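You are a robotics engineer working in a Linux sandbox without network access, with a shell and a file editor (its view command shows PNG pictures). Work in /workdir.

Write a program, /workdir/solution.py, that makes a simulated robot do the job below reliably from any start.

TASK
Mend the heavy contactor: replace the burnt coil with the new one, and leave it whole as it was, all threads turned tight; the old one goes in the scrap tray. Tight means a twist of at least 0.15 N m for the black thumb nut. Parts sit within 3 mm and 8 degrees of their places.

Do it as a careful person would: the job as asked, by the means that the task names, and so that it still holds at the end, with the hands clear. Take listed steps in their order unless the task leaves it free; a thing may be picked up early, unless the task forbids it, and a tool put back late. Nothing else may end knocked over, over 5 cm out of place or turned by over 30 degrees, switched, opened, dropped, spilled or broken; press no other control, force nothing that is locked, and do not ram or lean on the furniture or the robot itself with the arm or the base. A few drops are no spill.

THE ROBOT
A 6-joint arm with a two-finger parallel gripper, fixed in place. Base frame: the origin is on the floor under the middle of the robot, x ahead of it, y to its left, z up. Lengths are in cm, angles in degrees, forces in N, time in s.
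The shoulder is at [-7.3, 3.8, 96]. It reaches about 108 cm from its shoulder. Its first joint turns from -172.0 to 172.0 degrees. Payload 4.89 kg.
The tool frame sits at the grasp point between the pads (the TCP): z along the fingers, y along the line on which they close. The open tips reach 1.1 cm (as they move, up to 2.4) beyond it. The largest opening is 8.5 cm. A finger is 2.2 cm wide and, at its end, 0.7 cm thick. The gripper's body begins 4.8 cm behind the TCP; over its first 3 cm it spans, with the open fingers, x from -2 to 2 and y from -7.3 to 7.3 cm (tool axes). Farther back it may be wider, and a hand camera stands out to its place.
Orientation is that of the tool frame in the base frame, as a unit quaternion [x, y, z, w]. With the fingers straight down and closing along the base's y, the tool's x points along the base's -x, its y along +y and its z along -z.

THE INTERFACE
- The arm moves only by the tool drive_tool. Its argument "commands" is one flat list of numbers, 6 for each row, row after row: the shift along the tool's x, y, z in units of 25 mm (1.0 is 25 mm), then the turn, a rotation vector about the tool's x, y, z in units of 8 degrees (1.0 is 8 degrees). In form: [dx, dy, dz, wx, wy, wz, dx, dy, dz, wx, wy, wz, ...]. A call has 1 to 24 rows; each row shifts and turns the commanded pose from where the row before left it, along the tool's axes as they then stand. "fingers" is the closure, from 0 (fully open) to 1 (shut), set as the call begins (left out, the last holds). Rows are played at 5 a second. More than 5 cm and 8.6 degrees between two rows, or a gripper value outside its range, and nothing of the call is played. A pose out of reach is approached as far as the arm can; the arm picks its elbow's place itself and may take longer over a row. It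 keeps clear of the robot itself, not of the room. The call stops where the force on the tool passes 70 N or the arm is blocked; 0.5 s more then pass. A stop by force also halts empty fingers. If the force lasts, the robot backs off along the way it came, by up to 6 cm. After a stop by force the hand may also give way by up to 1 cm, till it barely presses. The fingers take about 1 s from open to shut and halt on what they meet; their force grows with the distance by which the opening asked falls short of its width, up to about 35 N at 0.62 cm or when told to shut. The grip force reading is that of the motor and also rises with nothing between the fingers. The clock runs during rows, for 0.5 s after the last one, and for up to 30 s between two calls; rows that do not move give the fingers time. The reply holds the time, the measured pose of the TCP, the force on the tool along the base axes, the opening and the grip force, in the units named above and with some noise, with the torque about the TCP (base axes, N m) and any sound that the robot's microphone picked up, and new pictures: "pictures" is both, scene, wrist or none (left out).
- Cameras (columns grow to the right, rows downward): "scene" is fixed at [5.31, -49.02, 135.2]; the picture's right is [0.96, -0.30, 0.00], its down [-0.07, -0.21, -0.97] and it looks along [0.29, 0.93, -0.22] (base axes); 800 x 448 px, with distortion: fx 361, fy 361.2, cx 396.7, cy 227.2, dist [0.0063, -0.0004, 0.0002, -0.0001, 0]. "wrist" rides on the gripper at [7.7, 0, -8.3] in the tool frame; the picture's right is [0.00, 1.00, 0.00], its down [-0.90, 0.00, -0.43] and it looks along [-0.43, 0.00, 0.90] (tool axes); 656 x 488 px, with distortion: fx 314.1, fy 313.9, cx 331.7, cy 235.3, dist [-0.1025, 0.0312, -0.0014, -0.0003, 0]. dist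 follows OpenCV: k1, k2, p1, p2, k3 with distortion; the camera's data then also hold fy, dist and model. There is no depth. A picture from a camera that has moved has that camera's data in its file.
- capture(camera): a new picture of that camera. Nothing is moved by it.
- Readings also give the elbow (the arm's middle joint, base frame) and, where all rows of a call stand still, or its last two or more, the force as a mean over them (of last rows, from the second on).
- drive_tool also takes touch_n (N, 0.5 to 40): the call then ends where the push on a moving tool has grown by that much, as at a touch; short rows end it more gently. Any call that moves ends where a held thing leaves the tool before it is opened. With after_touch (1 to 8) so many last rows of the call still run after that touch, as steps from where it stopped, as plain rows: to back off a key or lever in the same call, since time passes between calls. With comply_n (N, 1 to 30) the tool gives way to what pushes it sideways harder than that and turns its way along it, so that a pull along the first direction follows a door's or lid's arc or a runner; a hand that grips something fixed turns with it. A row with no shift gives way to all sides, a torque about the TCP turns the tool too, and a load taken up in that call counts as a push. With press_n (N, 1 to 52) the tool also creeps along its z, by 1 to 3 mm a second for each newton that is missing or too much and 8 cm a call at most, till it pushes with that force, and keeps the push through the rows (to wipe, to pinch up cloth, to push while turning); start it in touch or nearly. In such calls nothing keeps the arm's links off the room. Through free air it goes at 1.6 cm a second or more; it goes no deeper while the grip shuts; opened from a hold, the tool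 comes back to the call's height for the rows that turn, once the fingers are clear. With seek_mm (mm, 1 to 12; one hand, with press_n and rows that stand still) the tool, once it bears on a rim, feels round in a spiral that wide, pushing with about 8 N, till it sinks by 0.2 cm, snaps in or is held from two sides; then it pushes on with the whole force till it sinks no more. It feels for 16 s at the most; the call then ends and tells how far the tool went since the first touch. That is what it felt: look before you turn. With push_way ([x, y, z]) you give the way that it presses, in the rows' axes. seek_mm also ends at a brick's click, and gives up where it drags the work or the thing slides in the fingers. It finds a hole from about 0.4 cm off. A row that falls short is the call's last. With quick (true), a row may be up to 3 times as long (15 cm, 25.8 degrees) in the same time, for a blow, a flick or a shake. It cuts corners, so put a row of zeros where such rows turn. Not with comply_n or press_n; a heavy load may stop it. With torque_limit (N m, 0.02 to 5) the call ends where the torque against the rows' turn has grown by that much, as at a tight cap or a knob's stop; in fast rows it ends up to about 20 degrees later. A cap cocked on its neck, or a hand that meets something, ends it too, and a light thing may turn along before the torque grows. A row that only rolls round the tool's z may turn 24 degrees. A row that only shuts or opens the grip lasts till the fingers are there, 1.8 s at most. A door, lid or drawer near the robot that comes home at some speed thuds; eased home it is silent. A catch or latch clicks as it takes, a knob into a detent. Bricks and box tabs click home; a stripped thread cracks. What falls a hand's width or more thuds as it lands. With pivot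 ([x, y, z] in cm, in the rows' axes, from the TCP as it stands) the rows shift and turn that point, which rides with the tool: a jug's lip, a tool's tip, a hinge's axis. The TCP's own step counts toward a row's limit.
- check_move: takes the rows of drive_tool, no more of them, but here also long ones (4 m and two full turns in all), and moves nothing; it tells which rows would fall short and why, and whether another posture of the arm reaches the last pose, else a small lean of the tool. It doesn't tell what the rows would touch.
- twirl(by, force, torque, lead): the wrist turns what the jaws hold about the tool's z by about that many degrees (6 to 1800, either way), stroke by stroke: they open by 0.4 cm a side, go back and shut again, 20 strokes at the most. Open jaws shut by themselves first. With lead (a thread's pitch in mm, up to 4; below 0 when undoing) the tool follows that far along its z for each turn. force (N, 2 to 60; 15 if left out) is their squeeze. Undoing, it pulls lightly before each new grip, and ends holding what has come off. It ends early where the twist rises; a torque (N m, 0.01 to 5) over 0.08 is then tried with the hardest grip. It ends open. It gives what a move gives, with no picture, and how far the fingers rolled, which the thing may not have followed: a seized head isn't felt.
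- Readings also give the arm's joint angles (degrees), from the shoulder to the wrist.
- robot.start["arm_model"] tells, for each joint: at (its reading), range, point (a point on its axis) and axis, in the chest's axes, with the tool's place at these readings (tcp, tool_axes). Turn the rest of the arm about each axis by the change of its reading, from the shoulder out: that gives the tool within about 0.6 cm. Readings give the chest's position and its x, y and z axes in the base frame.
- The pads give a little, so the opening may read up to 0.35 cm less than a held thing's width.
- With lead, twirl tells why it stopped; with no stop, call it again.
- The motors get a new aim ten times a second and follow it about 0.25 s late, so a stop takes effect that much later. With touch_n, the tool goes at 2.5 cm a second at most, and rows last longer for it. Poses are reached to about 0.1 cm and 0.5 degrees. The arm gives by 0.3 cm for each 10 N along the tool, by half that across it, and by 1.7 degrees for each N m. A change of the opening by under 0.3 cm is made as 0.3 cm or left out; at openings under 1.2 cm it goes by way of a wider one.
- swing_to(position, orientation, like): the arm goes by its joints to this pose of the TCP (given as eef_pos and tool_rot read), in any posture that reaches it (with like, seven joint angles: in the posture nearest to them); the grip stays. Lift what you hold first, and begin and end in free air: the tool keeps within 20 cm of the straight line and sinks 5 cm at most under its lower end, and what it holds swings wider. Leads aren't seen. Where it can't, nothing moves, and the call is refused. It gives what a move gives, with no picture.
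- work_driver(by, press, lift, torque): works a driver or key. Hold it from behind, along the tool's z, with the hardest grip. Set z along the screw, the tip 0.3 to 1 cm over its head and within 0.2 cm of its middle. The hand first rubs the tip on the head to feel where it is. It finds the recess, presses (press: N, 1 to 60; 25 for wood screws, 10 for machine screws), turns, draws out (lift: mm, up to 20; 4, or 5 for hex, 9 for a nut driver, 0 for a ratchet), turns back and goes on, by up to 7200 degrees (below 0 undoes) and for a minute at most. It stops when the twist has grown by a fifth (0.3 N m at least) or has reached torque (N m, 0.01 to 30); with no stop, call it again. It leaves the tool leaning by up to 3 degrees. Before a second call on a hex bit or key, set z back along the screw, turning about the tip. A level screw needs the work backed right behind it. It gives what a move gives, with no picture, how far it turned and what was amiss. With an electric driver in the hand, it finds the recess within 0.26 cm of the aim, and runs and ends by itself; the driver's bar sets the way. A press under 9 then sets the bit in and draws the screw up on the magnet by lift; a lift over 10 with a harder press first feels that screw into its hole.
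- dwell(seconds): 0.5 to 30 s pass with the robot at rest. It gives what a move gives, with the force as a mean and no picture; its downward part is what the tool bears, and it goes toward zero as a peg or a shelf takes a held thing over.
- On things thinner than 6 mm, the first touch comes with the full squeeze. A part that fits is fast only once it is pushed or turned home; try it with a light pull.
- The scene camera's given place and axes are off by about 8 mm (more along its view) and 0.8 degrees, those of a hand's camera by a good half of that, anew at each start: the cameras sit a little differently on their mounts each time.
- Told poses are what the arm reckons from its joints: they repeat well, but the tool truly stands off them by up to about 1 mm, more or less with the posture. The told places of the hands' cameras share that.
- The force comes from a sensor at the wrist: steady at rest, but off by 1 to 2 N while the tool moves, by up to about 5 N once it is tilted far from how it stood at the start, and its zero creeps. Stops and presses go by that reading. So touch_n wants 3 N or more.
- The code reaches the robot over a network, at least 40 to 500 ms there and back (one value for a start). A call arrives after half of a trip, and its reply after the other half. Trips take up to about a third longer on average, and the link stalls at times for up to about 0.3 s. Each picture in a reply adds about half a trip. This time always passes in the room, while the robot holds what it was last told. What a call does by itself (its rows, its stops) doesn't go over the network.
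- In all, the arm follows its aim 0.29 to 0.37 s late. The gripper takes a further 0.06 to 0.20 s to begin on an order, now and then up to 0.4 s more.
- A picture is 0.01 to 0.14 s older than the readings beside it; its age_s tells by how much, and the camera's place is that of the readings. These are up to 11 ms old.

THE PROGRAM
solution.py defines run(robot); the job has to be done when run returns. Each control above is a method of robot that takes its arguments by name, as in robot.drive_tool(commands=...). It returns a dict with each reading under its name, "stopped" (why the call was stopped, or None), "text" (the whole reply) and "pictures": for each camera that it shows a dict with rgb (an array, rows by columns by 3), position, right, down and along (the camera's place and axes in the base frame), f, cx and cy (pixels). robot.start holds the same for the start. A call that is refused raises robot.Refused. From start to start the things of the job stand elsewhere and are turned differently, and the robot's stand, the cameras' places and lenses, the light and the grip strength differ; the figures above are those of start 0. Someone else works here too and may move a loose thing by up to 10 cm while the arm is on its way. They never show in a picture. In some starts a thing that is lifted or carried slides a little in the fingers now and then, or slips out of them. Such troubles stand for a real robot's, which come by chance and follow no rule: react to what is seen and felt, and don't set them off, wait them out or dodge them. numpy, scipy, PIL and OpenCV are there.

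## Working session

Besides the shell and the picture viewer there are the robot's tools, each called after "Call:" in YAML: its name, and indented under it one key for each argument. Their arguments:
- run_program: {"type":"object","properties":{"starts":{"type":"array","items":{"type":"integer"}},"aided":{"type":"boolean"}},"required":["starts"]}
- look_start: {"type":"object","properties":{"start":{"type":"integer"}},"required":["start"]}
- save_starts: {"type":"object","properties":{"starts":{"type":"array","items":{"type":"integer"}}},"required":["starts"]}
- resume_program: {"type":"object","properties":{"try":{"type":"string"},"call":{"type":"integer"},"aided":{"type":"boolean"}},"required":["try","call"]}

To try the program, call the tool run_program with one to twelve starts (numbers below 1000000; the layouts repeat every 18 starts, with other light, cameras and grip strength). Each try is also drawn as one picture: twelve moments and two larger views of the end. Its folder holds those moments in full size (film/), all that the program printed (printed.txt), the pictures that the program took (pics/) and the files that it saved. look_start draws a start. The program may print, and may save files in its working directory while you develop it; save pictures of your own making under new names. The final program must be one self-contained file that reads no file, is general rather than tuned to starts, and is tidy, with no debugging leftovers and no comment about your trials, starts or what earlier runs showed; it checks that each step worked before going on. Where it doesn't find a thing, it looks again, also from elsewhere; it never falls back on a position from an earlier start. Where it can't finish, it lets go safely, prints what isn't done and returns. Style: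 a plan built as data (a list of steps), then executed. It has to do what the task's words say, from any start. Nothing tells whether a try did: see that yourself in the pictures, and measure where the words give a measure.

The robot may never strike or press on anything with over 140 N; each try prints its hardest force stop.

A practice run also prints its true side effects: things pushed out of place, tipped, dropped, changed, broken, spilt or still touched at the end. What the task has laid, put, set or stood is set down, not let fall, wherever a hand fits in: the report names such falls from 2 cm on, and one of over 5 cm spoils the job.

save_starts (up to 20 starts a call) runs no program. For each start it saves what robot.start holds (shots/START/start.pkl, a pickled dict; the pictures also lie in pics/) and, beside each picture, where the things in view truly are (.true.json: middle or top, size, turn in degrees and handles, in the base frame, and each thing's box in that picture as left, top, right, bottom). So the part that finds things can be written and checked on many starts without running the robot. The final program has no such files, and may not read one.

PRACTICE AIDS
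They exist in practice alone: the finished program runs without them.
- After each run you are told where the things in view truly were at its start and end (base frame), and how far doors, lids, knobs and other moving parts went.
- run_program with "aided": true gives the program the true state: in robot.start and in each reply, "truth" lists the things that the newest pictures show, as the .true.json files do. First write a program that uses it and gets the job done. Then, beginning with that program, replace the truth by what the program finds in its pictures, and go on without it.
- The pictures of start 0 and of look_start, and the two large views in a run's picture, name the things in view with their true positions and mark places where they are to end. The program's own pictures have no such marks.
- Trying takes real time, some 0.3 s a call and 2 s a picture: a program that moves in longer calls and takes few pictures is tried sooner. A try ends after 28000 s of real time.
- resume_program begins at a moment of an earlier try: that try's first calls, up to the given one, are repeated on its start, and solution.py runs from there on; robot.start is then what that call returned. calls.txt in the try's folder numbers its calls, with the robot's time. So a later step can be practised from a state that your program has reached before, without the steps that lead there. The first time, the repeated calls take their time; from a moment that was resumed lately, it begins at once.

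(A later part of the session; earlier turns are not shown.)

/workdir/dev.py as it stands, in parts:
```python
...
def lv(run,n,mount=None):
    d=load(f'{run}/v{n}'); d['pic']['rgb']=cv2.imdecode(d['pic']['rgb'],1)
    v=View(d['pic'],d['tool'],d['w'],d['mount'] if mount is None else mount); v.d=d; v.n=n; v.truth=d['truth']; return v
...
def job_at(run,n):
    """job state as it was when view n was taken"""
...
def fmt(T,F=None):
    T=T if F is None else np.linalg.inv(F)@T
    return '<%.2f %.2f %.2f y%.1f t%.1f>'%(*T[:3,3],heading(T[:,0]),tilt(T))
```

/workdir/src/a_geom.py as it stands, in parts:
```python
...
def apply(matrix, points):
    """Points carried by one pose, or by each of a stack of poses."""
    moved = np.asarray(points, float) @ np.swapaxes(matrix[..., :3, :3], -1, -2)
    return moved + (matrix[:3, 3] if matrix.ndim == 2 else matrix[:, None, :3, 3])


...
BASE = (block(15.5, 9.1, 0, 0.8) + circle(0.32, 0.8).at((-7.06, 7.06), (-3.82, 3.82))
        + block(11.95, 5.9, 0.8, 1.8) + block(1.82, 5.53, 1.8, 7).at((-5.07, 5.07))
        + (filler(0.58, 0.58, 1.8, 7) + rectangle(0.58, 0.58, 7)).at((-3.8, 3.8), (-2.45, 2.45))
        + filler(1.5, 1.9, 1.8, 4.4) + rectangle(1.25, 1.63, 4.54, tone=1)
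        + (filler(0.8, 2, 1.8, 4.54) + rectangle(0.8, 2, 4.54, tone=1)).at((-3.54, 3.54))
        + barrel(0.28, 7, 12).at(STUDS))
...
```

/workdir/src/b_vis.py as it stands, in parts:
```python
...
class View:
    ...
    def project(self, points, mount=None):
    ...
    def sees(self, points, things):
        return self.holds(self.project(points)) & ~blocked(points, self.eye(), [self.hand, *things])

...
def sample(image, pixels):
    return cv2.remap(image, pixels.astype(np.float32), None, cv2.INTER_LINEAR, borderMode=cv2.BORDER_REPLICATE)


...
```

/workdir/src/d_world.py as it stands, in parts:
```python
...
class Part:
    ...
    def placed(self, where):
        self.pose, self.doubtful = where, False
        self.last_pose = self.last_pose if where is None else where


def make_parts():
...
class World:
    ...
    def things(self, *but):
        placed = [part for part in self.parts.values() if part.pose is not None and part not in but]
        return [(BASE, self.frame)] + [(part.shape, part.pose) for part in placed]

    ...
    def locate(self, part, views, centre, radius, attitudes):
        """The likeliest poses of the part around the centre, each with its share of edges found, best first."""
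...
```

```bash
cd /workdir && cat src/e_plan.py
```

```text
# ---------------------------------------------------------------------------------------- planning

TRAVEL_HEIGHT = 14.0    # of the empty hand over the bench, clear of the studs
CARRY_HEIGHT = 4.0      # of a carried part over the bench, clear of other loose parts
APPROACH = 5.5          # distance from which the hand looks at a part before it takes it
FORBIDDEN = 100.0       # cost of what cannot be done
JOINT_BULK = 6.5 * np.vstack([-Z] + [0.87 * along(angle) - 0.5 * Z for angle in range(0, 360, 60)])

Grasp = collections.namedtuple('Grasp', 'tool width opening target goal')


def backed(tool, distance):
    return tool @ pose(-distance * Z)


class Planner:
    """Chooses viewpoints, routes, places to put things, and grasps."""

    def __init__(self, world, arm):
        self.world, self.arm = world, arm

    def strain(self, tool):
        """A cost for poses near the ends of the arm's reach or of its last joint's range."""
        posture = self.arm.posture(tool)
        low = posture.joints[:, 2].min() < self.world.level() + 9
        return max(0, 3 - posture.spare) + FORBIDDEN * (posture.spare < 0.6 or abs(posture.last) > 168 or low)

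    def within_reach(self, tool):
        while self.arm.posture(tool).spare < 1.5:
            tool = shifted(tool, -along(heading(tool[:3, 3] - self.arm.shoulder)))
        return tool

    def wrist_points(self, tool):
        return (self.arm.posture(tool).joints[:, None] + JOINT_BULK).reshape(-1, 3)

    def crowding(self, tools, opening, things):
        """A cost for how near the hand and wrist come to the things at these poses."""
        world, (points, room) = self.world, hand_points(round(float(opening), 1))
        points = np.vstack([*apply(np.array(tools), points), self.wrist_points(tools[0])])
        room = np.pad(np.tile(room, len(tools)), (0, 3 * len(JOINT_BULK)), constant_values=1.0)
        height = points[:, 2] - world.level()
        gap = np.minimum(gaps(points, things), height + 0.1)
        behind = world.bench.lift_needed(cv2.dilate(world.bench.backdrop, np.ones((5, 5))), points)
        return 15 * max(0, (room - gap).max()) + FORBIDDEN * (gap.min() < 0) + 3 * max(0, behind)

    def vantage(self, point, distance):
        """Two tool poses for views of a point from different sides."""
        world, chosen = self.world, []
        height = max(point[2] + distance - 6, world.level() + distance)
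        poses = [self.within_reach(pointing_down([*point[:2], height] + back * along(yaw), yaw))
                 for back in (0, -4) for yaw in heading(world.frame[:, 0]) + np.arange(0, 360, 45)]

        def cost(tool):
            eye = apply(tool, CAMERA_PLACE)
            hidden = blocked(point + grid((-1, 1), (-1, 1), [0.5]), eye, world.things()).mean()
            alike = sum(np.exp(-np.linalg.norm(eye - apply(other, CAMERA_PLACE)) / 6) for other in chosen)
            return (self.strain(tool) + self.crowding([tool], FULL_OPENING, world.things()) + 6 * alike + 4 * hidden
                    - 0.3 * tool[:3, 0] @ self.arm.aim[:3, 0])

        for _ in range(2):
            chosen.append(min(poses, key=cost))
        return chosen

    def route(self, end, opening, cargo=None):
        """The shortest low way that clears everything, from over the tool to over `end`.
        `cargo` are points of a carried part, in the tool frame."""
        world, arm, start = self.world, self.arm, self.arm.aim
        ground = cv2.dilate(np.maximum(world.bench.heights(world.things()), world.bench.backdrop), np.ones((5, 5)))
        ground = np.maximum(ground + 1.4, TRAVEL_HEIGHT if cargo is None else CARRY_HEIGHT)
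        points = np.vstack([hand_points(round(float(opening), 1))[0], [] if cargo is None else cargo][:2 - (cargo is None)])
        across = (end - start)[:3, 3]
        detours = [[], [shifted(start, across)], [shifted(end, -across)]]
        detours += [[shifted(tool, 7 * along(heading(world.frame[:, 0]) + angle))]
                    for tool in (start, end) for angle in range(0, 360, 90)]
        routes = []
        for stops in detours:
            legs = zip([start, *stops], [*stops, end])
            tools = np.array([start] + [tool for a, b in legs for tool in arm.glide(a, b, 0.75, 2.7)])
            wrists = np.array([self.wrist_points(tool) for tool in tools[::4]]).repeat(4, axis=0)[:len(tools)]
            need = tools[:, 2, 3] + world.bench.lift_needed(ground, np.hstack([apply(tools, points), wrists]))
            need[[0, -1]] = np.maximum(need[[0, -1]], tools[[0, -1], 2, 3])
            index = np.arange(len(need))
            need = (need - 1.1 * np.abs(index - index[:, None])).max(1)
            tools[:, 2, 3] = np.minimum(np.maximum.accumulate(need), np.maximum.accumulate(need[::-1])[::-1])
            heights = tools[:, 2, 3] - world.level()
            cost = heights.sum() + heights.max() ** 2 + 1e4 * any(self.strain(tool) > FORBIDDEN + 2.7 for tool in tools[::4])
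            routes.append((cost, list(tools)))
        return thinned(min(routes, key=lambda route: route[0])[1], 4.0 if cargo is None else 2.9)

    def free_spots(self, part, things, footprint):
        """Places on the bare bench for a part with this footprint, each with a cost, best first."""
        world, bench = self.world, self.world.bench
        room = bench.depth_within(bench.heights(things) == 0)
        places = np.pad(bench.cells[(bench.cells % 1 == 0).all(1) & (bench.to_rim.ravel() > 1)], ((0, 0), (0, 3)))
        turns = [0] if footprint[0] == footprint[1] else [0, 90, -90]
        spots = np.concatenate([world.frame @ nudged(pose(yaw=turn), places) for turn in turns])
        outline = apply(spots, filler(*footprint, 0, 0).skin(1.0))
        to_things, to_rim = (bench.read(layer, outline).min(1) for layer in (room, bench.to_rim))
        radius = np.linalg.norm((spots[:, :3, 3] - self.arm.shoulder)[:, :2], axis=1)
        wanted = 3 if tilt(part.last_pose) < 20 else 5
        cost = (1.5 * np.maximum(0, wanted - to_things) ** 2 + 0.15 * np.maximum(0, 6 + 3 * part.round - to_rim) ** 2
                + 0.15 * np.linalg.norm(spots[:, :2, 3] - part.last_pose[:2, 3], axis=1)
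                + 0.5 * np.maximum(0, radius - self.arm.stretch)
                + 1.5 * (np.abs(spots[:, :3, 0] @ world.frame[:3, 0]) < 0.5))
        cost[(to_things < 1.5) | (to_rim < 1.0)] = np.inf
        for index in np.argsort(cost)[:np.isfinite(cost).sum()]:
            if np.isfinite(cost[index]):
                hands = [spots[index] @ pointing_down((tip_reach(part.size[1]) + 0.3) * Z, turn)
                         for turn in ((0, 180, 90, 270) if part.round else (0, 180))]
                if any(self.strain(hand) + self.crowding([hand], part.size[1] + 1.6, things) < 1 for hand in hands):
                    yield cost[index], spots[index]
                    cost[np.abs(spots - spots[index]).max((1, 2)) < 2.5] = np.inf

    def parking_spots(self, part, footprint):
        """Free spots for the part that leave room for the larger parts still to be taken out."""
        world = self.world
        things = world.things(part)
        for other in sorted(world.parts.values(), key=lambda other: -other.size[:2].prod()):
            larger = other.size[:2].prod() > part.size[:2].prod()
            if larger and other.shape is not COIL and world.is_seated(other, other.pose):
                for _, spot in itertools.islice(self.free_spots(other, things, other.size[:2]), 1):
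                    things.append((other.shape, spot))
        return (list(itertools.islice(self.free_spots(part, things, footprint), 6))
                or list(itertools.islice(self.free_spots(part, world.things(part), footprint), 6)))

    def grips(self, part):
        """Ways to close on the part as it lies: a cost, the tool's pose at its middle, and the width."""
        axes = part.pose[:3, :3].T
        if not part.round:
            choices = [(axes[i], part.size[i], 3 * (i != 1)) for i in range(3) if part.size[i] <= 8]
        else:
            turns = (0, 45, 90, 135) if abs(axes[2, 2]) > 0.85 else [heading(axes[2]) - heading(self.world.frame[:, 0])]
            choices = [(np.cross(axes[2], along(heading(self.world.frame[:, 0]) + turn) + 2 * Z * (len(turns) == 1) * -np.sign(axes[2, 2] + 1e-9)),
                        part.size[0], 0.2 * (turn != 0)) for turn in turns] + [(axes[2], part.size[2], 3)]
        for (across, width, cost), sign, pitch in itertools.product(choices, (1, -1), span(64, 8)):
            across = sign * across / np.linalg.norm(across)
            if abs(across[2]) < 0.75:
                ahead = np.cross(across, -Z) / np.linalg.norm(np.cross(across, -Z))
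                tool = pose(part.middle(part.pose))
                tool[:3, :3] = np.array([ahead, across, np.cross(ahead, across)]).T
                tool = tool @ pose(pitch=-pitch)
                yield cost + lean_cost(tool), tool, width

    def reach_in(self, part, tool, width, target):
        """The tool pose with the pads as deep on the part as the ground allows, here and at the target."""
        extent = np.abs(tool[:3, 2] @ part.pose[:3, :3]) @ part.size / 2
        tool = backed(tool, tip_reach(width) - min(extent - 0.25, 1.0))
        corners = grid((-1.15, 1.15), (-width / 2 - 0.8, width / 2 + 0.8), [tip_reach(width)])
        for where in (part.pose, target):
            carry = where @ np.linalg.inv(part.pose)
            up = carry[2, :3] - tool[:3, 1] * (carry[2, :3] @ tool[:3, 1])
            floor = part.bottom(where) + (0.25 if tilt(part.pose) < 10 else 0.12)
            tool = shifted(tool, max(0, floor - apply(carry @ tool, corners)[:, 2].min()) * up / max(up @ up, 0.3))
        return tool

    def targets(self, part, tool, goal, spots):
        """Where the part could go from this grip, as lists of (cost, pose) that differ only in place and heading.
        If not to its goal, then onto the bench: upright, or a quarter turn nearer to upright."""
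        world = self.world
        if goal == 'seat':
            seat = shifted(world.seat(part), (NUT_START if part.shape is NUT else 0) * Z)
            yield goal, [(0, seat @ pose(yaw=turn)) for turn in part.turns]
        if goal == 'tray':
            yield goal, [(0.1 * (turn % 180 > 0), world.tray.pose @ pose(TRAY_FLOOR * Z, turn)) for turn in range(0, 360, 45)]
        extra = 0 if goal == 'bench' else 15
        turns = part.turns if tilt(part.pose) < 20 or part.round else (0, 180)
        yield 'bench', [(extra + cost, spot @ pose(yaw=turn)) for cost, spot in spots(*part.size[:2]) for turn in turns]
        if tilt(part.pose) > 20:
            up, across = part.pose[2, :3], tool[:3, 1] @ part.pose[:3, :3]
            side = np.cross(across, Z) if abs(across[2]) < 0.5 else up * [1, 1, 0] if part.round else X
            for upward in (side, -side, -Z):
                upward = upward / np.linalg.norm(upward)
                steps = 2 if upward[2] or abs(upward[1]) > 0.5 and part.size[0] > 8 else 1
                steps += upward @ up > 0.9
                lying = nudged(np.eye(4), [0, 0, 0, *turn_onto(upward + 1e-6 * across[[1, 0, 2]], Z)])
                lying = shifted(lying, -part.middle(lying) * [1, 1, 0] - part.bottom(lying) * Z)
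                width = 2 * np.linalg.norm(apply(lying, part.skin)[:, :2], axis=1).max()
                yield 'bench', [(extra + 12 * steps + cost, spot @ pose(yaw=turn) @ lying)
                                for cost, spot in spots(*[round(width)] * 2) for turn in range(0, 360, 45)]

    def choose_grasp(self, part, goal):
        """The easiest way to take the part and to set it down at its goal, or on the way there."""
        world, arm = self.world, self.arm
        others, best = world.things(part), (FORBIDDEN, None)

        @functools.lru_cache(None)
        def spots(*footprint):
            found = self.parking_spots(part, footprint)
            return [(cost - found[0][0], spot) for cost, spot in found]

        for grip_cost, grip, width in sorted(self.grips(part), key=lambda entry: entry[0]):
            for aim, targets in self.targets(part, grip, goal, spots):
                if not targets or grip_cost + min(cost for cost, _ in targets) >= best[0]:
                    continue
                tool = self.reach_in(part, grip, width, targets[0][1])
                hold = np.linalg.inv(tool) @ part.pose
                lean = 180 - tilt(targets[0][1] @ np.linalg.inv(hold))
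                shortfall = max(0, part.middle(hold)[2] - tip_reach(width) + 0.2)
                cost = grip_cost + lean_cost(targets[0][1] @ np.linalg.inv(hold)) + self.strain(tool) + 10 * shortfall
                if cost >= best[0] or lean > (4 if aim == 'seat' else 68):
                    continue
                crowding, opening = min(self.entering(part, tool, min(width + play, FULL_OPENING), penalty)
                                        for play, penalty in ((1.6, 0), (0.7, 1)))
                cost += crowding + 0.002 * abs(arm.posture(tool).last - arm.posture(arm.aim).last)
                for extra, target in targets:
                    release = target @ np.linalg.inv(hold)
                    total = cost + extra + 0.012 * abs(arm.posture(release).last - arm.posture(tool).last)
                    if total + self.strain(release) < best[0]:
                        leaving = [release, backed(release, 2.5), backed(release, APPROACH), shifted(release, 4 * Z)]
                        total += self.strain(release) + self.crowding(leaving, min(width + 0.8, FULL_OPENING), others)
                        best = min(best, (total, Grasp(tool, width, opening, target, aim)), key=lambda pair: pair[0])
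        if best[1] is None:
            raise Unfinished('the part lies where the hand cannot take it')
        return best[1]

    def entering(self, part, tool, opening, penalty):
        """The cost of getting the open hand round the part and of lifting it, and that opening."""
        hover = backed(tool, APPROACH)
        cost = self.crowding([tool, backed(tool, 2.5), hover, shifted(tool, 3 * Z)], opening, self.world.things(part))
        own = self.crowding([tool, hover, shifted(hover, 4 * Z)], opening, [(part.shape, part.pose)])
        return cost + penalty + self.strain(hover) // FORBIDDEN * FORBIDDEN + own // FORBIDDEN * FORBIDDEN, opening


def lean_cost(tool):
    lean = 180 - tilt(tool)
    return 0.06 * lean + 0.001 * lean ** 2
```

```bash
cd /workdir && cat src/f_job.py
```

```text
# --------------------------------------------------------------------------------------------- job

NUT_TORQUE = 0.25       # N m
THREAD_PITCH = 1.0      # mm
ATTEMPTS = 12           # at bringing one part to its goal

# Views of the contactor and the bench: the TCP's place in the contactor's frame and the way that the camera looks.
FAR_VIEWS = [((-10, -3, 26), 90), ((12, -3, 26), 90), ((12, 1, 26), -90), ((-10, 1, 26), -90)]
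NEAR_VIEWS = [((0, 1, 19), -90), ((0, 0, 19), 0), ((0, -1, 19), 90), ((0, 0, 19), 180)]
OUTER_VIEWS = [[((u, -3, 26), 90), ((u, -1, 26), -90)] for u in (-30, 32)]
SEAT_WIGGLE = [(0, 0), (0.09, 0), (-0.09, 0), (0, 0.09), (0, -0.09), (0.2, 0), (-0.2, 0), (0, 0.2), (0, -0.2)]


class Job:
    def __init__(self, robot):
        self.arm, self.world = Arm(robot), World()
        self.planner = Planner(self.world, self.arm)
        self.load = self.hold = self.grip_width = None      # the part in the hand, its pose there, its width
        self.fitted = []

    # ---- looking

    def look(self, spot=None, opening=FULL_OPENING):
        """Take the empty hand to the spot, if one is given, and take a view."""
        arm = self.arm
        for _ in range(0 if spot is None else 2):
            path = self.planner.route(spot, max(opening, arm.opening))
            if arm.aim[2, 3] < self.world.level() + TRAVEL_HEIGHT - 3:
                arm.move(path[0], 3.0)
            path = arm.glide(arm.aim, path[0]) + path[1:] + arm.glide(path[-1], spot, 3.0)
            if arm.follow(path, look=True, fingers=closure(opening)):
                break
        else:
            if spot is not None:
                raise Unfinished('the arm cannot get to where it should')
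        view = arm.view()
        self.world.review(view, [])
        return view

    def look_over(self, entries):
        spots = [self.planner.within_reach(self.world.over(*entry)) for entry in entries]
        return [self.look(spot) for spot in spots if abs(self.arm.posture(spot).last) < 172]

    def inspect(self, part, guesses, attitudes):
        """Look closely at each guessed place until one proves to hold the part."""
        tried = []
        for guess, _ in guesses:
            centre = part.middle(guess)
            if len(tried) < 3 and all(np.linalg.norm(centre - other) > 2 for other in tried):
                tried.append(centre)
                views = [self.look(spot) for spot in self.planner.vantage(centre, TRAVEL_HEIGHT + 1.5)]
                for where, share in self.world.locate(part, views, centre, 3, attitudes)[:1]:
                    if share > SEEN:
                        turned = part.last_pose is not None and where[:3, 0] @ part.last_pose[:3, 0] < 0
                        part.placed(where @ pose(yaw=180 * turned))
                        return True
        return False

    def search(self, part):
        """Look for a part: where it was last, then all over the bench. Tells whether it was found."""
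        world = self.world
        part.placed(None)
        if part.last_pose is not None:
            centre = np.array([*part.last_pose[:2, 3], world.level() + 1])
            views = [self.look(spot) for spot in self.planner.vantage(centre, TRAVEL_HEIGHT + 9)]
            if self.inspect(part, world.locate(part, views, centre, 14, part.attitudes), part.attitudes):
                return True
        for entries in [FAR_VIEWS, NEAR_VIEWS] + OUTER_VIEWS:
            centre = apply(world.frame, np.mean([place for place, _ in entries], axis=0))
            guesses = world.locate(part, self.look_over(entries), centre, 24, part.attitudes)
            if self.inspect(part, guesses, part.attitudes):
                return True
        return False

    def catch_up(self, part):
        """Find the part if its place is unknown, and whatever else has been moved."""
        if (part.pose is None or part.doubtful) and not self.search(part):
            raise Unfinished('the part is nowhere to be seen')
        for other in self.world.parts.values():
            if other.doubtful and not self.search(other):
                other.placed(other.last_pose)

    def feel_height(self, place):
        """How far above this place, given in the contactor's frame, the finger tips meet something."""
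        arm, world = self.arm, self.world
        spots = [world.over(np.add(place, (tip_reach(1.0) + 2.5) * Z), yaw) for yaw in (0, 180)]
        self.look(min(spots, key=lambda spot: self.planner.strain(spot) - spot[:3, 0] @ arm.aim[:3, 0]), 1.0)
        arm.rise(-4, 0.2, touch_n=4)
        height = arm.tool[2, 3] - tip_reach(1.0) - world.level() - place[2]
        arm.rise(4)
        return height

    # ---- handling

    def is_holding(self):
        return self.arm.opening > self.grip_width - 0.7

    def let_go(self):
        """Open the fingers a little and draw the hand back."""
        arm = self.arm
        arm.set_fingers(self.grip_width + 0.8)
        self.load.last_pose, self.load = arm.tool @ self.hold, None
        arm.move(backed(arm.aim, APPROACH), 2.0, look=True)

    def pick(self, part, grasp):
        """Take the part, looking at it on the way. Tells whether it is in the hand."""
        arm, world, planned = self.arm, self.world, part.pose
        view = self.look(backed(grasp.tool, APPROACH), grasp.opening)
        if not world.confirm(part, view, planned, 1.5, SEEN - 0.1):
            return False
        if np.abs(apply(part.pose, part.skin) - apply(planned, part.skin)).max() > 0.5:
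            return False
        tool = part.pose @ np.linalg.inv(planned) @ grasp.tool
        near = backed(tool, APPROACH - 0.5)
        arrived = arm.follow(arm.glide(arm.aim, near, 0.5) + arm.glide(near, tool, 0.5), look=True, touch_n=6)
        arrived = arrived or (tool - arm.tool)[:3, 3] @ tool[:3, 2] < 0.2
        if not (arrived and world.confirm(part, arm.view(), part.pose, 0.3, 0.35)):
            part.placed(None)
            arm.move(backed(arm.aim, APPROACH), 2.0)
            return False
        arm.set_fingers(grasp.width - 0.9)
        self.load, self.grip_width, self.hold = part, grasp.width, np.linalg.inv(grasp.tool) @ planned
        self.hold[[0, 2], 3] += (part.middle(np.linalg.inv(arm.tool) @ part.pose) - part.middle(self.hold))[[0, 2]]
        on_thread = part.shape is NUT and world.is_seated(part, part.pose)
        part.placed(None)
        if abs(arm.opening - grasp.width) > 0.4:
            self.grip_width = max(arm.opening, grasp.width)
            self.let_go()
            return False
        return self.unscrew() if on_thread else True

    def unscrew(self):
        arm = self.arm
        for _ in range(8):
            arm.twirl(by=-1800, force=20, lead=-THREAD_PITCH)
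            if arm.opening < self.grip_width + 0.3:
                arm.set_fingers(self.grip_width - 0.9)
                if arm.rise(1.0, 0.4, touch_n=10) or not self.is_holding():
                    return True
        self.let_go()
        raise Unfinished('the nut does not come off')

    def carry(self, target):
        """Bring the load to over the target. Tells whether it is still in the hand."""
        arm = self.arm
        path = self.planner.route(target @ np.linalg.inv(self.hold), self.grip_width, apply(self.hold, self.load.skin))
        return arm.follow(arm.glide(arm.aim, path[0], 2.2) + path[:1] + path) and self.is_holding()

    def feel_down(self, target, slack):
        """Lower the load till it touches; tells whether it is then within `slack` of the target's height."""
        arm = self.arm
        tool = target @ np.linalg.inv(self.hold)
        start = shifted(tool, (arm.aim[2, 3] - tool[2, 3]) * Z)
        near = shifted(tool, min(0.4, start[2, 3] - tool[2, 3]) * Z)
        path = arm.glide(arm.aim, start, 0.3) + arm.glide(start, near, 0.48) + arm.glide(near, shifted(tool, -Z), 0.2)
        arm.follow(path, touch_n=7)
        if self.is_holding() and arm.tool[2, 3] - tool[2, 3] > slack - 0.08:
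            self.measure_slide()
        return self.is_holding() and (arm.tool @ self.hold)[2, 3] - target[2, 3] < slack

    def measure_slide(self):
        """See how far the load has slid down between the fingers."""
        view, shape, things = self.arm.view(), self.load.shape, self.world.things()
        assumed = view.tool @ self.hold
        poses = nudged(assumed, grid([0], [0], np.arange(-1.8, 0.6, 0.05), [0], [0], [0]))
        start = Matcher(shape, [view], things).best(poses, 0.08)[0]
        fit = refine(shape, start, [view], things, [0.02, 0.02, 0.2, 0, 0, 0], (3, 2))
        if agreement(shape, fit, [view], things)[0] > 0.4:
            self.hold = np.linalg.inv(view.tool) @ shifted(assumed, (fit - assumed)[2, 3] * Z)

    def set_down(self, target, goal):
        """Set the load down at the target, without letting go. Tells whether it rests there."""
        if goal != 'seat':
            return self.feel_down(target, 1.0)
        for shift in SEAT_WIGGLE:
            if self.feel_down(shifted(target, self.world.frame[:3, :2] @ shift), 0.3):
                return True
            if not (self.is_holding() and self.arm.rise(0.5) and self.is_holding()):
                break
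        return False

    def put_aside(self):
        """Get rid of the load safely, on a free spot of the bench."""
        part, planner, things = self.load, self.planner, self.world.things()
        lying = self.arm.aim @ self.hold
        lying = pose(yaw=-heading(lying[:, 0])) @ shifted(lying, -lying[:3, 3] * [1, 1, 0] - part.bottom(lying) * Z)
        for _, spot in itertools.islice(planner.free_spots(part, things, part.size[:2]), 3 * self.is_holding()):
            tools = [spot @ pose(yaw=turn) @ lying @ np.linalg.inv(self.hold) for turn in (0, 180, 90, 270)[:2 + 2 * part.round]]
            tool = min(tools, key=lambda tool: planner.strain(tool) + planner.crowding([tool], self.grip_width + 0.8, things))
            if self.carry(tool @ self.hold) and self.set_down(tool @ self.hold, 'bench') or not self.is_holding():
                break
        self.let_go()

    def shift(self, part, goal):
        """One try at moving a part to its goal, or a step toward it."""
        grasp = self.planner.choose_grasp(part, goal)
        if not self.pick(part, grasp):
            return
        if self.carry(grasp.target) and self.set_down(grasp.target, grasp.goal):
            self.let_go()
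            rest = shifted(part.last_pose, (grasp.target - part.last_pose)[2, 3] * Z)
            self.world.confirm(part, self.arm.view(), shifted(grasp.target, (rest - grasp.target)[:3, 3]), 0.6)
            self.look()
        else:
            self.put_aside()

    def bring(self, part, goal):
        """Get a part to its goal, whatever happens to it on the way, and see that it is there."""
        world = self.world
        for _ in range(ATTEMPTS):
            self.catch_up(part)
            below = self.fitted[:self.fitted.index(part)] if goal == 'seat' else []
            loose = [other for other in below if not world.has_arrived(other, 'seat')]
            if loose:
                self.bring(part, 'bench')
                self.bring(loose[0], 'seat')
            elif world.has_arrived(part, goal):
                return
            else:
                self.shift(part, goal)
        raise Unfinished('the part would not get to its place')

    def screw_down(self, nut):
        """Run a nut down its stud and pull it tight. Tells whether it is tight on its seat."""
        arm = self.arm
        place = np.add(nut.seat, (NUT_START + 0.15 + tip_reach(nut.size[0])) * Z)
        tool = max((self.world.over(place, yaw) for yaw in (0, 180)), key=lambda tool: tool[:3, 0] @ arm.aim[:3, 0])
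        self.look(backed(tool, 4), nut.size[0] + 1.2)
        tight = False
        for _ in range(7 if arm.move(tool, 0.5, touch_n=6) else 0):
            arm.twirl(by=1800, force=20, lead=THREAD_PITCH, torque=NUT_TORQUE)
            tight = 'torque asked' in (arm.reply['stopped'] or '')
            if tight:
                break
        arm.set_fingers(nut.size[0] + 1.6)
        arm.rise(4)
        return tight and abs(self.feel_height(np.add(nut.seat, nut.size[2] * Z))) < 0.25

    # ---- the steps of the plan

    def find(self, _):
        """Sweep the camera round the robot until it shows the contactor."""
        arm, world = self.arm, self.world
        bearing, height = heading(arm.aim[:3, 3] - arm.shoulder), max(arm.aim[2, 3], arm.shoulder[2] + 16)
        arm.rise(height - arm.aim[2, 3], fingers=0.0)
        angles = sorted(span(84, 28), key=lambda angle: abs(angle - 0.65 * bearing))
        for radius, angle in itertools.product((58, 68, 48), angles):
            path = [arm.aim]
            for way in np.linspace(heading(arm.aim[:3, 3] - arm.shoulder), angle, 4)[1:]:
                path += arm.glide(path[-1], pointing_down([*arm.shoulder[:2], height] + radius * along(way), way, 8))
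            arm.follow(path[1:], look=True)
            found = find_contactor(arm.view())
            if found is not None:
                world.frame = found if found[:3, 1] @ (found[:3, 3] - arm.shoulder) > 0 else found @ pose(yaw=180)
                return
        raise Unfinished('the contactor is nowhere to be seen')

    def anchor(self, frame):
        """Take this as the pose of the contactor, with all its parts in place."""
        world = self.world
        world.frame, world.bench = frame, BenchMap(frame)
        for part in world.parts.values():
            if part.seat and not part.blue:
                part.placed(world.seat(part))

    def measure(self, _):
        """Fix the contactor's pose and the camera's mount, map the bench, and find the tray and the new coil."""
        arm, world = self.arm, self.world
        self.anchor(world.frame)
        views = self.look_over(FAR_VIEWS + NEAR_VIEWS)
        self.anchor(calibrate(world.frame, views))
        if agreement(WHOLE, world.frame, views, [])[0] < 0.65:
            raise Unfinished('the contactor does not look as it should')
        cover = world.parts['arc cover']
        error = self.feel_height(np.add(cover.seat, cover.size[2] * Z))
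        if abs(error) > 1.2:
            raise Unfinished('the cover is not where it was seen')
        arm.mount[:3] += error * views[0].told[2, :3]
        self.anchor(refine(WHOLE, shifted(world.frame, error * Z), views, [], [1, 1, 0, 0, 0, 2] + [0.5] * 6, (2, 1.5)))
        for name in ('scrap tray', 'new coil'):
            world.bench.learn(views, world.things())
            part = world.parts[name]
            guesses = world.locate(part, views[:4], world.frame[:3, 3], 34, UPRIGHT)
            if not (self.inspect(part, guesses, UPRIGHT) or self.search(part)):
                raise Unfinished(f'the {name} is nowhere to be seen')
        world.bench.learn(views, world.things())

    def take_out(self, name):
        self.bring(self.world.parts[name], 'bench')

    def scrap(self, name):
        self.bring(self.world.parts[name], 'tray')

    def fit(self, name):
        self.fitted.append(self.world.parts[name])
        self.bring(self.world.parts[name], 'seat')

    def tighten(self, name):
        nut = self.world.parts[name]
        for _ in range(3):
            if self.screw_down(nut):
                nut.placed(self.world.seat(nut))
                return
            nut.doubtful = True
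            self.bring(nut, 'bench')
            self.bring(nut, 'seat')
        raise Unfinished('the nut did not come tight on its seat')

    def check(self, _):
        """See that the burnt coil is still in the tray and the contactor whole; this leaves the hand clear."""
        world = self.world
        self.look_over(FAR_VIEWS[:2])
        self.bring(world.parts['burnt coil'], 'tray')
        if agreement(WHOLE, world.frame, self.look_over(FAR_VIEWS[1::-1]), [])[0] < 0.6:
            raise Unfinished('the contactor does not look whole')


PLAN = [
    ('find', 'contactor'),
    ('measure', 'contactor'),
    ('take_out', 'left nut'),
    ('take_out', 'right nut'),
    ('take_out', 'arc cover'),
    ('take_out', 'terminal head'),
    ('take_out', 'magnet carrier'),
    ('take_out', 'left spring'),
    ('take_out', 'right spring'),
    ('scrap', 'burnt coil'),
    ('fit', 'new coil'),
    ('fit', 'right spring'),
    ('fit', 'left spring'),
    ('fit', 'magnet carrier'),
    ('fit', 'terminal head'),
    ('fit', 'arc cover'),
    ('fit', 'right nut'),
    ('tighten', 'right nut'),
    ('fit', 'left nut'),
    ('tighten', 'left nut'),
    ('check', 'contactor'),
]


def run(robot):
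    job = Job(robot)
    for index, (action, subject) in enumerate(PLAN):
        try:
            getattr(job, action)(subject)
        except (Unfinished, robot.Refused) as trouble:
            print(f'Stopped at "{action} {subject}": {trouble}.')
            print('Not done:', '; '.join(' '.join(step) for step in PLAN[index:]))
            if job.load:
                job.put_aside()
            job.arm.rise(5)
            return
    print('The coil is replaced and the contactor is whole and tight again.')
```

```bash
cd /workdir && cat src/z_dbg.py dev.py tl.py t9.py brief.sh show.py; ls runs | tail -30
```

```text
# ======== dev hooks ========
import pickle as _pk, time as _time, traceback as _tb, sys as _sys, os as _os, json as _json
_LOG=None; _JOB=[None]; _NV=[0]; _CFG={}
def _log(*a):
    print(f"{_JOB[0].arm.reply.get('time',0):7.1f}" if _JOB[0] else '',*a,file=_LOG,flush=True)
def _fmt(x):
    j=_JOB[0]; w=j.world
    if isinstance(x,Part): return [n for n,p in w.parts.items() if p is x][0]
    if isinstance(x,Grasp): return f'Grasp({_fmt(x.tool)} w{x.width} o{x.opening:.1f} -> {_fmt(x.target)} {x.goal})'
    if isinstance(x,View): return f'v{x.n}'
    if isinstance(x,np.ndarray) and x.shape==(4,4):
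        T=x if w.frame is None else np.linalg.inv(w.frame)@x
        return '<%.2f %.2f %.2f y%.0f t%.0f>'%(*T[:3,3],heading(T[:,0]),tilt(T))
    if isinstance(x,np.ndarray): return str(x.round(1)) if x.size<8 else f'arr{x.shape}'
    if isinstance(x,list) and x and x[0]==(0,0) if isinstance(x,list) and x and isinstance(x[0],tuple) and isinstance(x[0][0],int) else False: return ''
    if isinstance(x,(list,tuple)): return '['+' '.join(_fmt(y) for y in x[:4 if x and isinstance(x[0],View) else 2])+']'
    if isinstance(x,(float,np.floating)): return f'{x:.2f}'
    return str(x)
def _trace(cls,name,pre=False,args=99):
    f=getattr(cls,name)
    def g(self,*a,**k):
        if pre: _log('>>',name,*map(_fmt,a[:args]))
        t=_time.process_time(); r=f(self,*a,**k); t=_time.process_time()-t
        if not pre or r is not None: _log('  ',name,*map(_fmt,a[:args]),'=',_fmt(r),f'({t:.1f}s)' if t>0.9 else '')
        return r
    setattr(cls,name,g)
_trace(Job,'inspect',args=1); _trace(Job,'pick',args=1); _trace(World,'locate',args=2); _trace(World,'fit_level',args=3); _trace(Planner,'choose_grasp')
for _n in ('carry','set_down','unscrew','screw_down','feel_height'): _trace(Job,_n)
for _n in ('search','put_aside','find','measure','take_out','scrap','fit','tighten','check'): _trace(Job,_n,True)
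_feel=Job.feel_down
def _fd(self,target,*a):
    h=self.hold.copy(); r=_feel(self,target,*a)
    _log('     feel_down',r,'short %.2f'%((self.arm.tool@h)[2,3]-target[2,3]),'slide %.2f'%(self.hold-h)[2,3],'xy',((self.arm.tool@h)-target)[:2,3].round(2),'F',self.arm.reply['wrist_force'],'w',self.arm.opening)
    return r
Job.feel_down=_fd
def _state(j):
    w=j.world
    return dict(frame=w.frame,mount=j.arm.mount.copy(),poses={n:(p.pose,p.last_pose) for n,p in w.parts.items()},fitted=[_fmt(p) for p in j.fitted],aim=j.arm.aim)
_view=Arm.view
def _v(self):
    v=_view(self); j=_JOB[0]
    if getattr(self,'_seen',None) is v.lens: v.n=_NV[0]-1; return v
    self._seen=v.lens; v.n=_NV[0]; _NV[0]+=1
    pic=dict(v.lens); pic['rgb']=cv2.imencode('.png',np.asarray(pic['rgb']))[1]
    _pk.dump(dict(_state(j),pic=pic,tool=v.tool,w=self.opening,truth=self.reply.get('truth'),load=_fmt(j.load) if j.load else None,hold=j.hold,time=self.reply['time'],call=self.calls),open(f'v{v.n}.pkl','wb'))
    return v
Arm.view=_v
_note=Arm.note
def _n2(self,reply):
    _note(self,reply); self.calls=getattr(self,'calls',_CFG.get('call',0)-1)+1
    if not _JOB[0]: return
    if reply['stopped'] and "row's line" not in reply['stopped']: _log('   ! call',self.calls,reply['stopped'].split(';')[0][:100],_fmt(self.tool),'w',self.opening)
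    if 'strokes' in reply: _log('     twirl',reply['fingers rolled'],reply['strokes'],_fmt(self.tool),'w',self.opening)
    if 'heard' in reply: _log('   ! heard',reply['heard'])
Arm.note=_n2
_shift=Job.shift
def _sh(self,part,goal):
    _log('   shift',_fmt(part),_fmt(part.pose),goal,'call',self.arm.calls); _pk.dump(_state(self),open(f'state{self.arm.calls}.pkl','wb'))
    if not _os.path.exists('bench.pkl'): _pk.dump((self.world.bench.to_rim,self.world.bench.backdrop),open('bench.pkl','wb'))
    return _shift(self,part,goal)
Job.shift=_sh
_follow=Arm.follow
_RNG=np.random.default_rng(); _DROPS={}
def _fo(self,path,look=False,**k):
    j=_JOB[0]; p=_CFG.get('drop',0)
    if j and j.load and p and len(path)>3 and j.is_holding():
        name=_fmt(j.load); low=[i for i,t in enumerate(path) if j.load.bottom(t@j.hold)-j.world.level()>_CFG.get('above',1.5)]
        if low and name in _CFG.get('parts',[name]) and _DROPS.get(name,0)<_CFG.get('each',2) and _RNG.random()<p*(0.3 if 'touch_n' in k else 1):
            i=int(_RNG.choice(low)); _DROPS[name]=_DROPS.get(name,0)+1
            if i and not _follow(self,path[:i],**k): return False
            _follow(self,path[i:i+2],fingers=closure(j.grip_width+1.0))
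            _log('   ! TEST DROP',name,_fmt(self.tool@j.hold)); self.opening=0.0
            return False
    return _follow(self,path,look,**k)
Arm.follow=_fo
_init=Job.__init__
def _ji(self,robot):
    _init(self,robot); _JOB[0]=self
    if 'resume' in _CFG:
        d=_pk.load(open(f"/workdir/runs/{_CFG['resume']}/state{_CFG['call']}.pkl",'rb')); w=self.world
        w.frame=d['frame']; w.bench=BenchMap(w.frame); w.bench.to_rim,w.bench.backdrop=_pk.load(open(f"/workdir/runs/{_CFG['resume']}/bench.pkl",'rb'))
        self.arm.mount[:]=d['mount']; self.arm.aim=d['aim']
        for n,(p,l) in d['poses'].items(): w.parts[n].pose,w.parts[n].last_pose=p,l
        if 'plan' in _CFG: PLAN[:]=[tuple(s) for s in _CFG['plan']]
        else: del PLAN[:PLAN.index(tuple(_CFG['step']))]
        self.fitted=[w.parts[n] for n in d['fitted'] if ('fit',n) not in PLAN]
Job.__init__=_ji
if _os.path.exists('/workdir/extra.py'): exec(open('/workdir/extra.py').read())
_run=run
def run(robot):
    global _LOG
    _LOG=open('log.txt','w'); _JOB[0]=None; _NV[0]=0
    if _os.path.exists('/workdir/cfg.json'): _CFG.update(_json.load(open('/workdir/cfg.json')))
    if 'arm_model' not in robot.start: robot.start['arm_model']=_pk.load(open('/workdir/shots/0/start.pkl','rb'))['arm_model']
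    try: _run(robot)
    except Exception: print(_tb.format_exc()[-900:]); _log(_tb.format_exc())
    j=_JOB[0]; _log('END frame',j.world.frame[:3,3].round(2),round(heading(j.world.frame[:,0]),2),'mount',j.arm.mount.round(2))
import glob,pickle,sys,json,time
src=''.join(open(f).read() for f in sorted(glob.glob('/workdir/src/[a-y]_*.py')))
exec(compile(src,'core','exec'))
def load(f): return pickle.load(open(f'/workdir/runs/{f}.pkl','rb'))
def mkview(f,mount):
    d=load(f); T=pose(d['p']); T[:3,:3]=d['R']; v=View(d['pic'],T,d['w'],mount); v.truth=d.get('truth'); return v
def overlay(view,items,others=(),sc=3,half=None,centre=None,reach=2,gamma=0.7):
    im=np.asarray(view.lens['rgb'])[:,:,::-1]
    allp=np.vstack([view.project(apply(T,s.skin(9))) for s,T in items])
    c=(allp.max(0)+allp.min(0))/2 if centre is None else np.array(centre)
    half=np.ptp(allp,axis=0)/2+10 if half is None else np.array(half)
    o=c-half
    im=cv2.warpAffine(im,np.array([[sc,0,-sc*o[0]],[0,sc,-sc*o[1]]],float),tuple(int(x) for x in 2*half*sc),flags=cv2.INTER_CUBIC)
    im=(255*(im/255.)**gamma).astype(np.uint8).copy()
    for s,T in items:
        oth=[(a,b) for a,b in list(items)+list(others) if b is not T]
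        idx,edge,inw,w=view.find_edges(s,T,oth,reach)
        p=view.project(apply(T,s.place[idx])); g=((p-edge)*inw).sum(1)
        for q,gg,ww in zip(p,g,w):
            col=(255,0,0) if ww<0.1 else (0,220,0) if abs(gg)<0.7 else (0,0,255)
            cv2.circle(im,tuple(int(round(x*16)) for x in (q-o)*sc),20,col,-1,cv2.LINE_AA,4)
    return im
def tile(ims,cols,name='v.png'):
    h=max(i.shape[0] for i in ims); w=max(i.shape[1] for i in ims)
    ims=[np.pad(i,((0,h-i.shape[0]),(0,w-i.shape[1]),(0,0))) for i in ims]
    while len(ims)%cols: ims.append(np.zeros_like(ims[0]))
    cv2.imwrite('/workdir/'+name,np.vstack([np.hstack(ims[i:i+cols]) for i in range(0,len(ims),cols)]))
def lv(run,n,mount=None):
    d=load(f'{run}/v{n}'); d['pic']['rgb']=cv2.imdecode(d['pic']['rgb'],1)
    v=View(d['pic'],d['tool'],d['w'],d['mount'] if mount is None else mount); v.d=d; v.n=n; v.truth=d['truth']; return v
class FakeRobot:
    Refused=RuntimeError
    def __init__(s,i=0): s.start=pickle.load(open(f'/workdir/shots/{i}/start.pkl','rb'))
def job_at(run,n):
    """job state as it was when view n was taken"""
    import os
    j=Job(FakeRobot()); w=j.world; v=lv(run,n); w.frame=v.d['frame']; j.arm.mount=v.mount; j.arm.aim=j.arm.tool=v.tool; j.arm.opening=v.d['w']
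    for k,(p,l) in v.d['poses'].items(): w.parts[k].pose,w.parts[k].last_pose=p,l
    w.bench=BenchMap(w.frame); f=f'/workdir/runs/{run}/bench.pkl'
    if not os.path.exists(f):
        V=[]
        for k in range(20):
            u=lv(run,k,v.mount)
            if u.d['frame'] is not None and len(V)<8: V.append(u)
        w.bench.learn(V,job_things(run)); pickle.dump((w.bench.to_rim,w.bench.backdrop),open(f,'wb'))
    w.bench.to_rim,w.bench.backdrop=pickle.load(open(f,'rb'))
    return j
def job_things(run):
    P=make_parts(); d=load(f'{run}/v16'); return [(BASE,d['frame'])]+[(P[k].shape,p) for k,(p,l) in d['poses'].items() if p is not None]
def fmt(T,F=None):
    T=T if F is None else np.linalg.inv(F)@T
    return '<%.2f %.2f %.2f y%.1f t%.1f>'%(*T[:3,3],heading(T[:,0]),tilt(T))
from dev import *
def tl(r,name,ns,centre=None,radius=14,att=None,show=None):
    j=job_at(r,ns[-1]); w=j.world; p=w.parts[name]; p.placed(None); V=[lv(r,n,j.arm.mount) for n in ns]
    c=p.last_pose[:3,3] if centre is None else apply(w.frame,centre)
    t=time.time(); res=w.locate(p,V,c,radius,att or p.attitudes)
    print(r,name,ns,'%.1fs'%(time.time()-t),' '.join(fmt(T,w.frame)+'%.2f'%s for T,s in res[:3]),flush=True)
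    if show is not None and res: show+= [overlay(v,[(p.shape,res[0][0])],w.things(p),sc=2,half=(100,100)) for v in V[:2]]
    return res
if __name__=='__main__':
    tl('011_start103','left spring',(50,51)); tl('011_start103','left spring',(52,53),(-7.5,3,0),3)
    tl('011_start103','right nut',(71,72)); tl('011_start103','right nut',(73,74),(-11.5,3.6,0),3)
    tl('011_start103','right nut',(77,78)); tl('011_start103','right nut',(85,86,87,88),(0,0,0),24)
    tl('011_start107','magnet carrier',(48,49)); tl('011_start107','magnet carrier',(50,51),(-11,-10,0),3)
    tl('011_start101','new coil',(46,47)); tl('011_start105','new coil',(38,39))
    tl('011_start100','left nut',(14,15));tl('011_start100','left nut',(16,17),(-5,0,0),3)
    tl('010_start9','left spring',(30,31));tl('010_start9','left spring',(32,33),(-2,0,0),3)
    tl('011_start105','arc cover',(58,59))
    for r in ('011_start105','011_start104'):
        tl(r,'scrap tray',(1,2,3,4),(0,0,0),34,UPRIGHT)
from dev import *
def first_shift(r):
    for n in range(10,20):
        j=job_at(r,n)
        if j.world.parts['new coil'].pose is not None: return j
if __name__=='__main__':
  for r in sys.argv[1:]:
    j=first_shift(r); w=j.world; P=j.planner; F=w.frame; print(r, 'tray',fmt(w.tray.pose,F),'coil',fmt(w.parts['new coil'].pose,F))
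    for act,name in PLAN:
      goal={'take_out':'bench','scrap':'tray','fit':'seat'}.get(act)
      p=w.parts.get(name)
      while goal and not w.has_arrived(p,goal):
        t0=time.time(); g=P.choose_grasp(p,goal); t1=time.time()
        path=P.route(backed(g.tool,5.5),g.opening); t2=time.time()
        j.arm.aim=g.tool; hold=np.linalg.inv(g.tool)@p.pose; p.placed(None)
        path=P.route(g.target@np.linalg.inv(hold),g.width,apply(hold,p.skin)); t3=time.time()
        print(f'{name:14}',fmt(g.tool,F),'o%.1f'%g.opening,fmt(g.target,F),g.goal,'z',' '.join('%.0f'%(p.bottom(t@hold)-w.level()) for t in path),'t %.1f %.1f %.1f'%(t1-t0,t2-t1,t3-t2))
        j.arm.aim=shifted(g.target@np.linalg.inv(hold),6*Z); p.placed(g.target); j.arm.opening=g.width+.8
#!/bin/bash
# brief.sh run...: only the unusual lines
for r in "$@"; do echo "=== $r"; grep -E '>> (search|put_aside)|! |= False|Traceback|Error|END|guesses|inspect' runs/$r/log.txt | grep -vE 'has_arrived|come off its thread|torque asked|(guesses|inspect) (scrap tray|new coil) \[(v1 v2|<)|END' | cut -c1-${W:-190}; done
from dev import *
r=sys.argv[1]; ns=[int(x) for x in sys.argv[2:]]
ims=[]
for n in ns:
    v=lv(r,n); im=np.asarray(v.lens['rgb'])[:,:,::-1]; im=(255*(im/255.)**0.8).astype(np.uint8).copy()
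    cv2.putText(im,str(n),(5,20),0,0.7,(0,255,255),2); ims.append(im)
tile(ims,min(3,len(ims)) if len(ims)!=4 else 2)
007_start9
008_start18
008_start23
008_start24
008_start26
008_start29
008_start30
008_start31
008_start33
008_start35
008_start38
008_start43
008_start47
009_start16
010_start16
010_start2
010_start3
010_start9
011_start100
011_start101
011_start102
011_start103
011_start104
011_start105
011_start106
011_start107
011_start108
011_start109
011_start110
011_start111
```

```bash
cd /workdir && cat > t15.py <<'E'
from tl import *
for r,ns in (('011_start101',(46,47)),('011_start105',(38,39))):
    j=job_at(r,ns[-1]); w=j.world; p=w.parts['new coil']; p.placed(None); V=[lv(r,n,j.arm.mount) for n in ns]
    print(r,fmt(p.last_pose,w.frame),[ (t['name'],t.get('middle')) for t in (V[0].truth or []) if 'coil' in t['name']] if isinstance(V[0].truth,list) else V[0].truth)
    p.blue=None
    res=w.locate(p,V,p.last_pose[:3,3],14,p.attitudes)
    for T,s in res[:3]:
        skin=apply(T,p.skin); th=w.things(p)+[(p.shape,T)]
        col=np.vstack([sample(v.rgb,v.project(skin)[None])[0,v.sees(skin,th)] for v in V])
        print(fmt(T,w.frame),s,len(skin),len(col),np.percentile((col[:,2]+10)/(col[:,0]+10),[50,80,90,95,98,100]).round(2))
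E
python3 t15.py; python3 show.py 011_start101 46 47
```

```text
011_start101 <-4.47 -14.51 8.36 y124.4 t0.1> [('new coil', None), ('burnt coil', None)]
<-4.68 -14.23 0.00 y101.2 t0.0> 0.8000066044412057 628 410 [0.88 0.98 1.   1.   1.   1.03]
<-4.68 -14.23 0.00 y101.2 t0.0> 0.7985219703864759 628 410 [0.88 0.98 1.   1.   1.   1.03]
<-4.68 -14.23 0.00 y101.2 t0.0> 0.7978618144082256 628 410 [0.88 0.98 1.   1.   1.   1.03]
011_start105 <17.41 5.41 0.00 y131.7 t0.0> [('new coil', None), ('burnt coil', None)]
<24.42 10.26 -0.03 y130.5 t3.7> 0.8220127060625836 628 455 [0.81 0.87 0.92 1.02 1.14 2.03]
<24.38 10.08 0.00 y129.8 t0.0> 0.7471096792829226 628 462 [0.8  0.86 0.9  1.02 1.14 2.05]
<24.38 10.08 0.00 y129.8 t0.0> 0.7462260722815556 628 462 [0.8  0.86 0.9  1.01 1.14 2.05]
```

View /workdir/v.png

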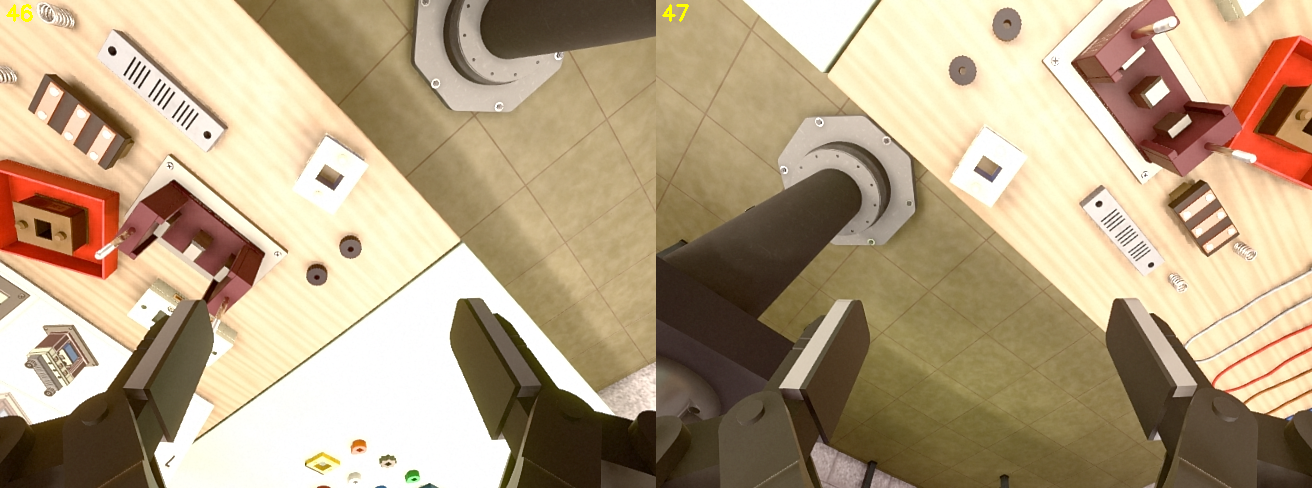

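```bash
cd /workdir && cat > t16.py <<'E'
from dev import *
import os
P=make_parts(); skin=P['new coil'].skin
fl=skin[(skin[:,2]<0.21)|(skin[:,2]>2.59)]
for r in sorted(glob.glob('runs/011_*'))+sorted(glob.glob('runs/010_*')):
    r=r[5:]; out={'new coil':[],'burnt coil':[]}
    for n in range(10,90,2):
        if not os.path.exists(f'runs/{r}/v{n}.pkl'): break
        v=lv(r,n); d=v.d
        th=[(BASE,d['frame'])]+[(P[k].shape,p) for k,(p,l) in d['poses'].items() if p is not None]
        for k in out:
            T=d['poses'][k][0]
            if T is None: continue
            pts=apply(T,fl); s=v.sees(pts,th)
            if s.sum()<60: continue
            c=sample(v.rgb,v.project(pts)[None])[0,s]
            out[k].append((np.median(c[:,2]),np.median((c[:,2]+10)/(c[:,0]+10)),np.median(c[:,2])/np.percentile(v.rgb[...,2],85)))
    print(r,end=' ')
    for k,a in out.items():
        a=np.array(a); print(k,len(a),'B',a[:,0].min().round(),a[:,0].max().round(),'B/R',a[:,1].min().round(2),a[:,1].max().round(2),'rel',a[:,2].min().round(2),a[:,2].max().round(2),end=' | ')
    print()
E
python3 t16.py
```

```text
011_start100 new coil 9 B 17.0 142.0 B/R 0.52 0.75 rel 0.15 1.23 | burnt coil 8 B 2.0 24.0 B/R 0.23 0.42 rel 0.02 0.2 | 
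011_start101 new coil 13 B 47.0 208.0 B/R 0.55 0.91 rel 0.23 1.1 | burnt coil 9 B 23.0 44.0 B/R 0.22 0.44 rel 0.09 0.22 | 
011_start102 new coil 4 B 18.0 120.0 B/R 0.58 0.82 rel 0.12 1.03 | burnt coil 7 B 1.0 25.0 B/R 0.28 0.45 rel 0.01 0.17 | 
011_start103 new coil 11 B 15.0 155.0 B/R 0.42 0.82 rel 0.11 1.13 | burnt coil 13 B 1.0 39.0 B/R 0.18 0.46 rel 0.01 0.25 | 
011_start104 new coil 7 B 9.0 112.0 B/R 0.42 0.74 rel 0.09 1.12 | burnt coil 8 B 4.0 17.0 B/R 0.23 0.31 rel 0.04 0.15 | 
011_start105 new coil 8 B 29.0 162.0 B/R 0.61 0.8 rel 0.2 1.15 | burnt coil 12 B 2.0 62.0 B/R 0.16 0.51 rel 0.01 0.44 | 
011_start106 new coil 12 B 17.0 149.0 B/R 0.57 0.79 rel 0.16 1.18 | burnt coil 10 B 2.0 21.0 B/R 0.19 0.41 rel 0.01 0.12 | 
011_start107 new coil 8 B 32.0 139.0 B/R 0.56 0.8 rel 0.23 0.98 | burnt coil 8 B 1.0 34.0 B/R 0.27 0.46 rel 0.01 0.2 | 
011_start108 new coil 16 B 10.0 151.0 B/R 0.44 0.74 rel 0.08 1.13 | burnt coil 8 B 3.0 23.0 B/R 0.26 0.39 rel 0.03 0.17 | 
011_start109 new coil 11 B 99.0 151.0 B/R 0.74 0.8 rel 0.64 1.11 | burnt coil 8 B 4.0 29.0 B/R 0.26 0.41 rel 0.03 0.21 | 
011_start110 new coil 11 B 12.0 158.0 B/R 0.46 0.74 rel 0.08 1.33 | burnt coil 8 B 1.0 45.0 B/R 0.28 0.46 rel 0.01 0.43 | 
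011_start111 new coil 9 B 13.0 117.0 B/R 0.57 0.82 rel 0.15 1.38 | burnt coil 11 B 1.0 13.0 B/R 0.22 0.49 rel 0.01 0.15 | 
010_start16 new coil 14 B 13.0 168.0 B/R 0.52 0.78 rel 0.12 1.47 | burnt coil 5 B 2.0 17.0 B/R 0.22 0.37 rel 0.02 0.11 | 
010_start2 new coil 12 B 4.0 152.0 B/R 0.53 0.86 rel 0.03 1.25 | burnt coil 8 B 1.0 23.0 B/R 0.27 0.42 rel 0.01 0.14 | 
010_start3 new coil 10 B 10.0 146.0 B/R 0.45 0.75 rel 0.06 1.44 | burnt coil 8 B 1.0 12.0 B/R 0.25 0.39 rel 0.01 0.1 | 
010_start9 new coil 16 B 19.0 158.0 B/R 0.5 0.8 rel 0.16 1.3 | burnt coil 12 B 1.0 26.0 B/R 0.25 0.49 rel 0.0 0.21 | 
```

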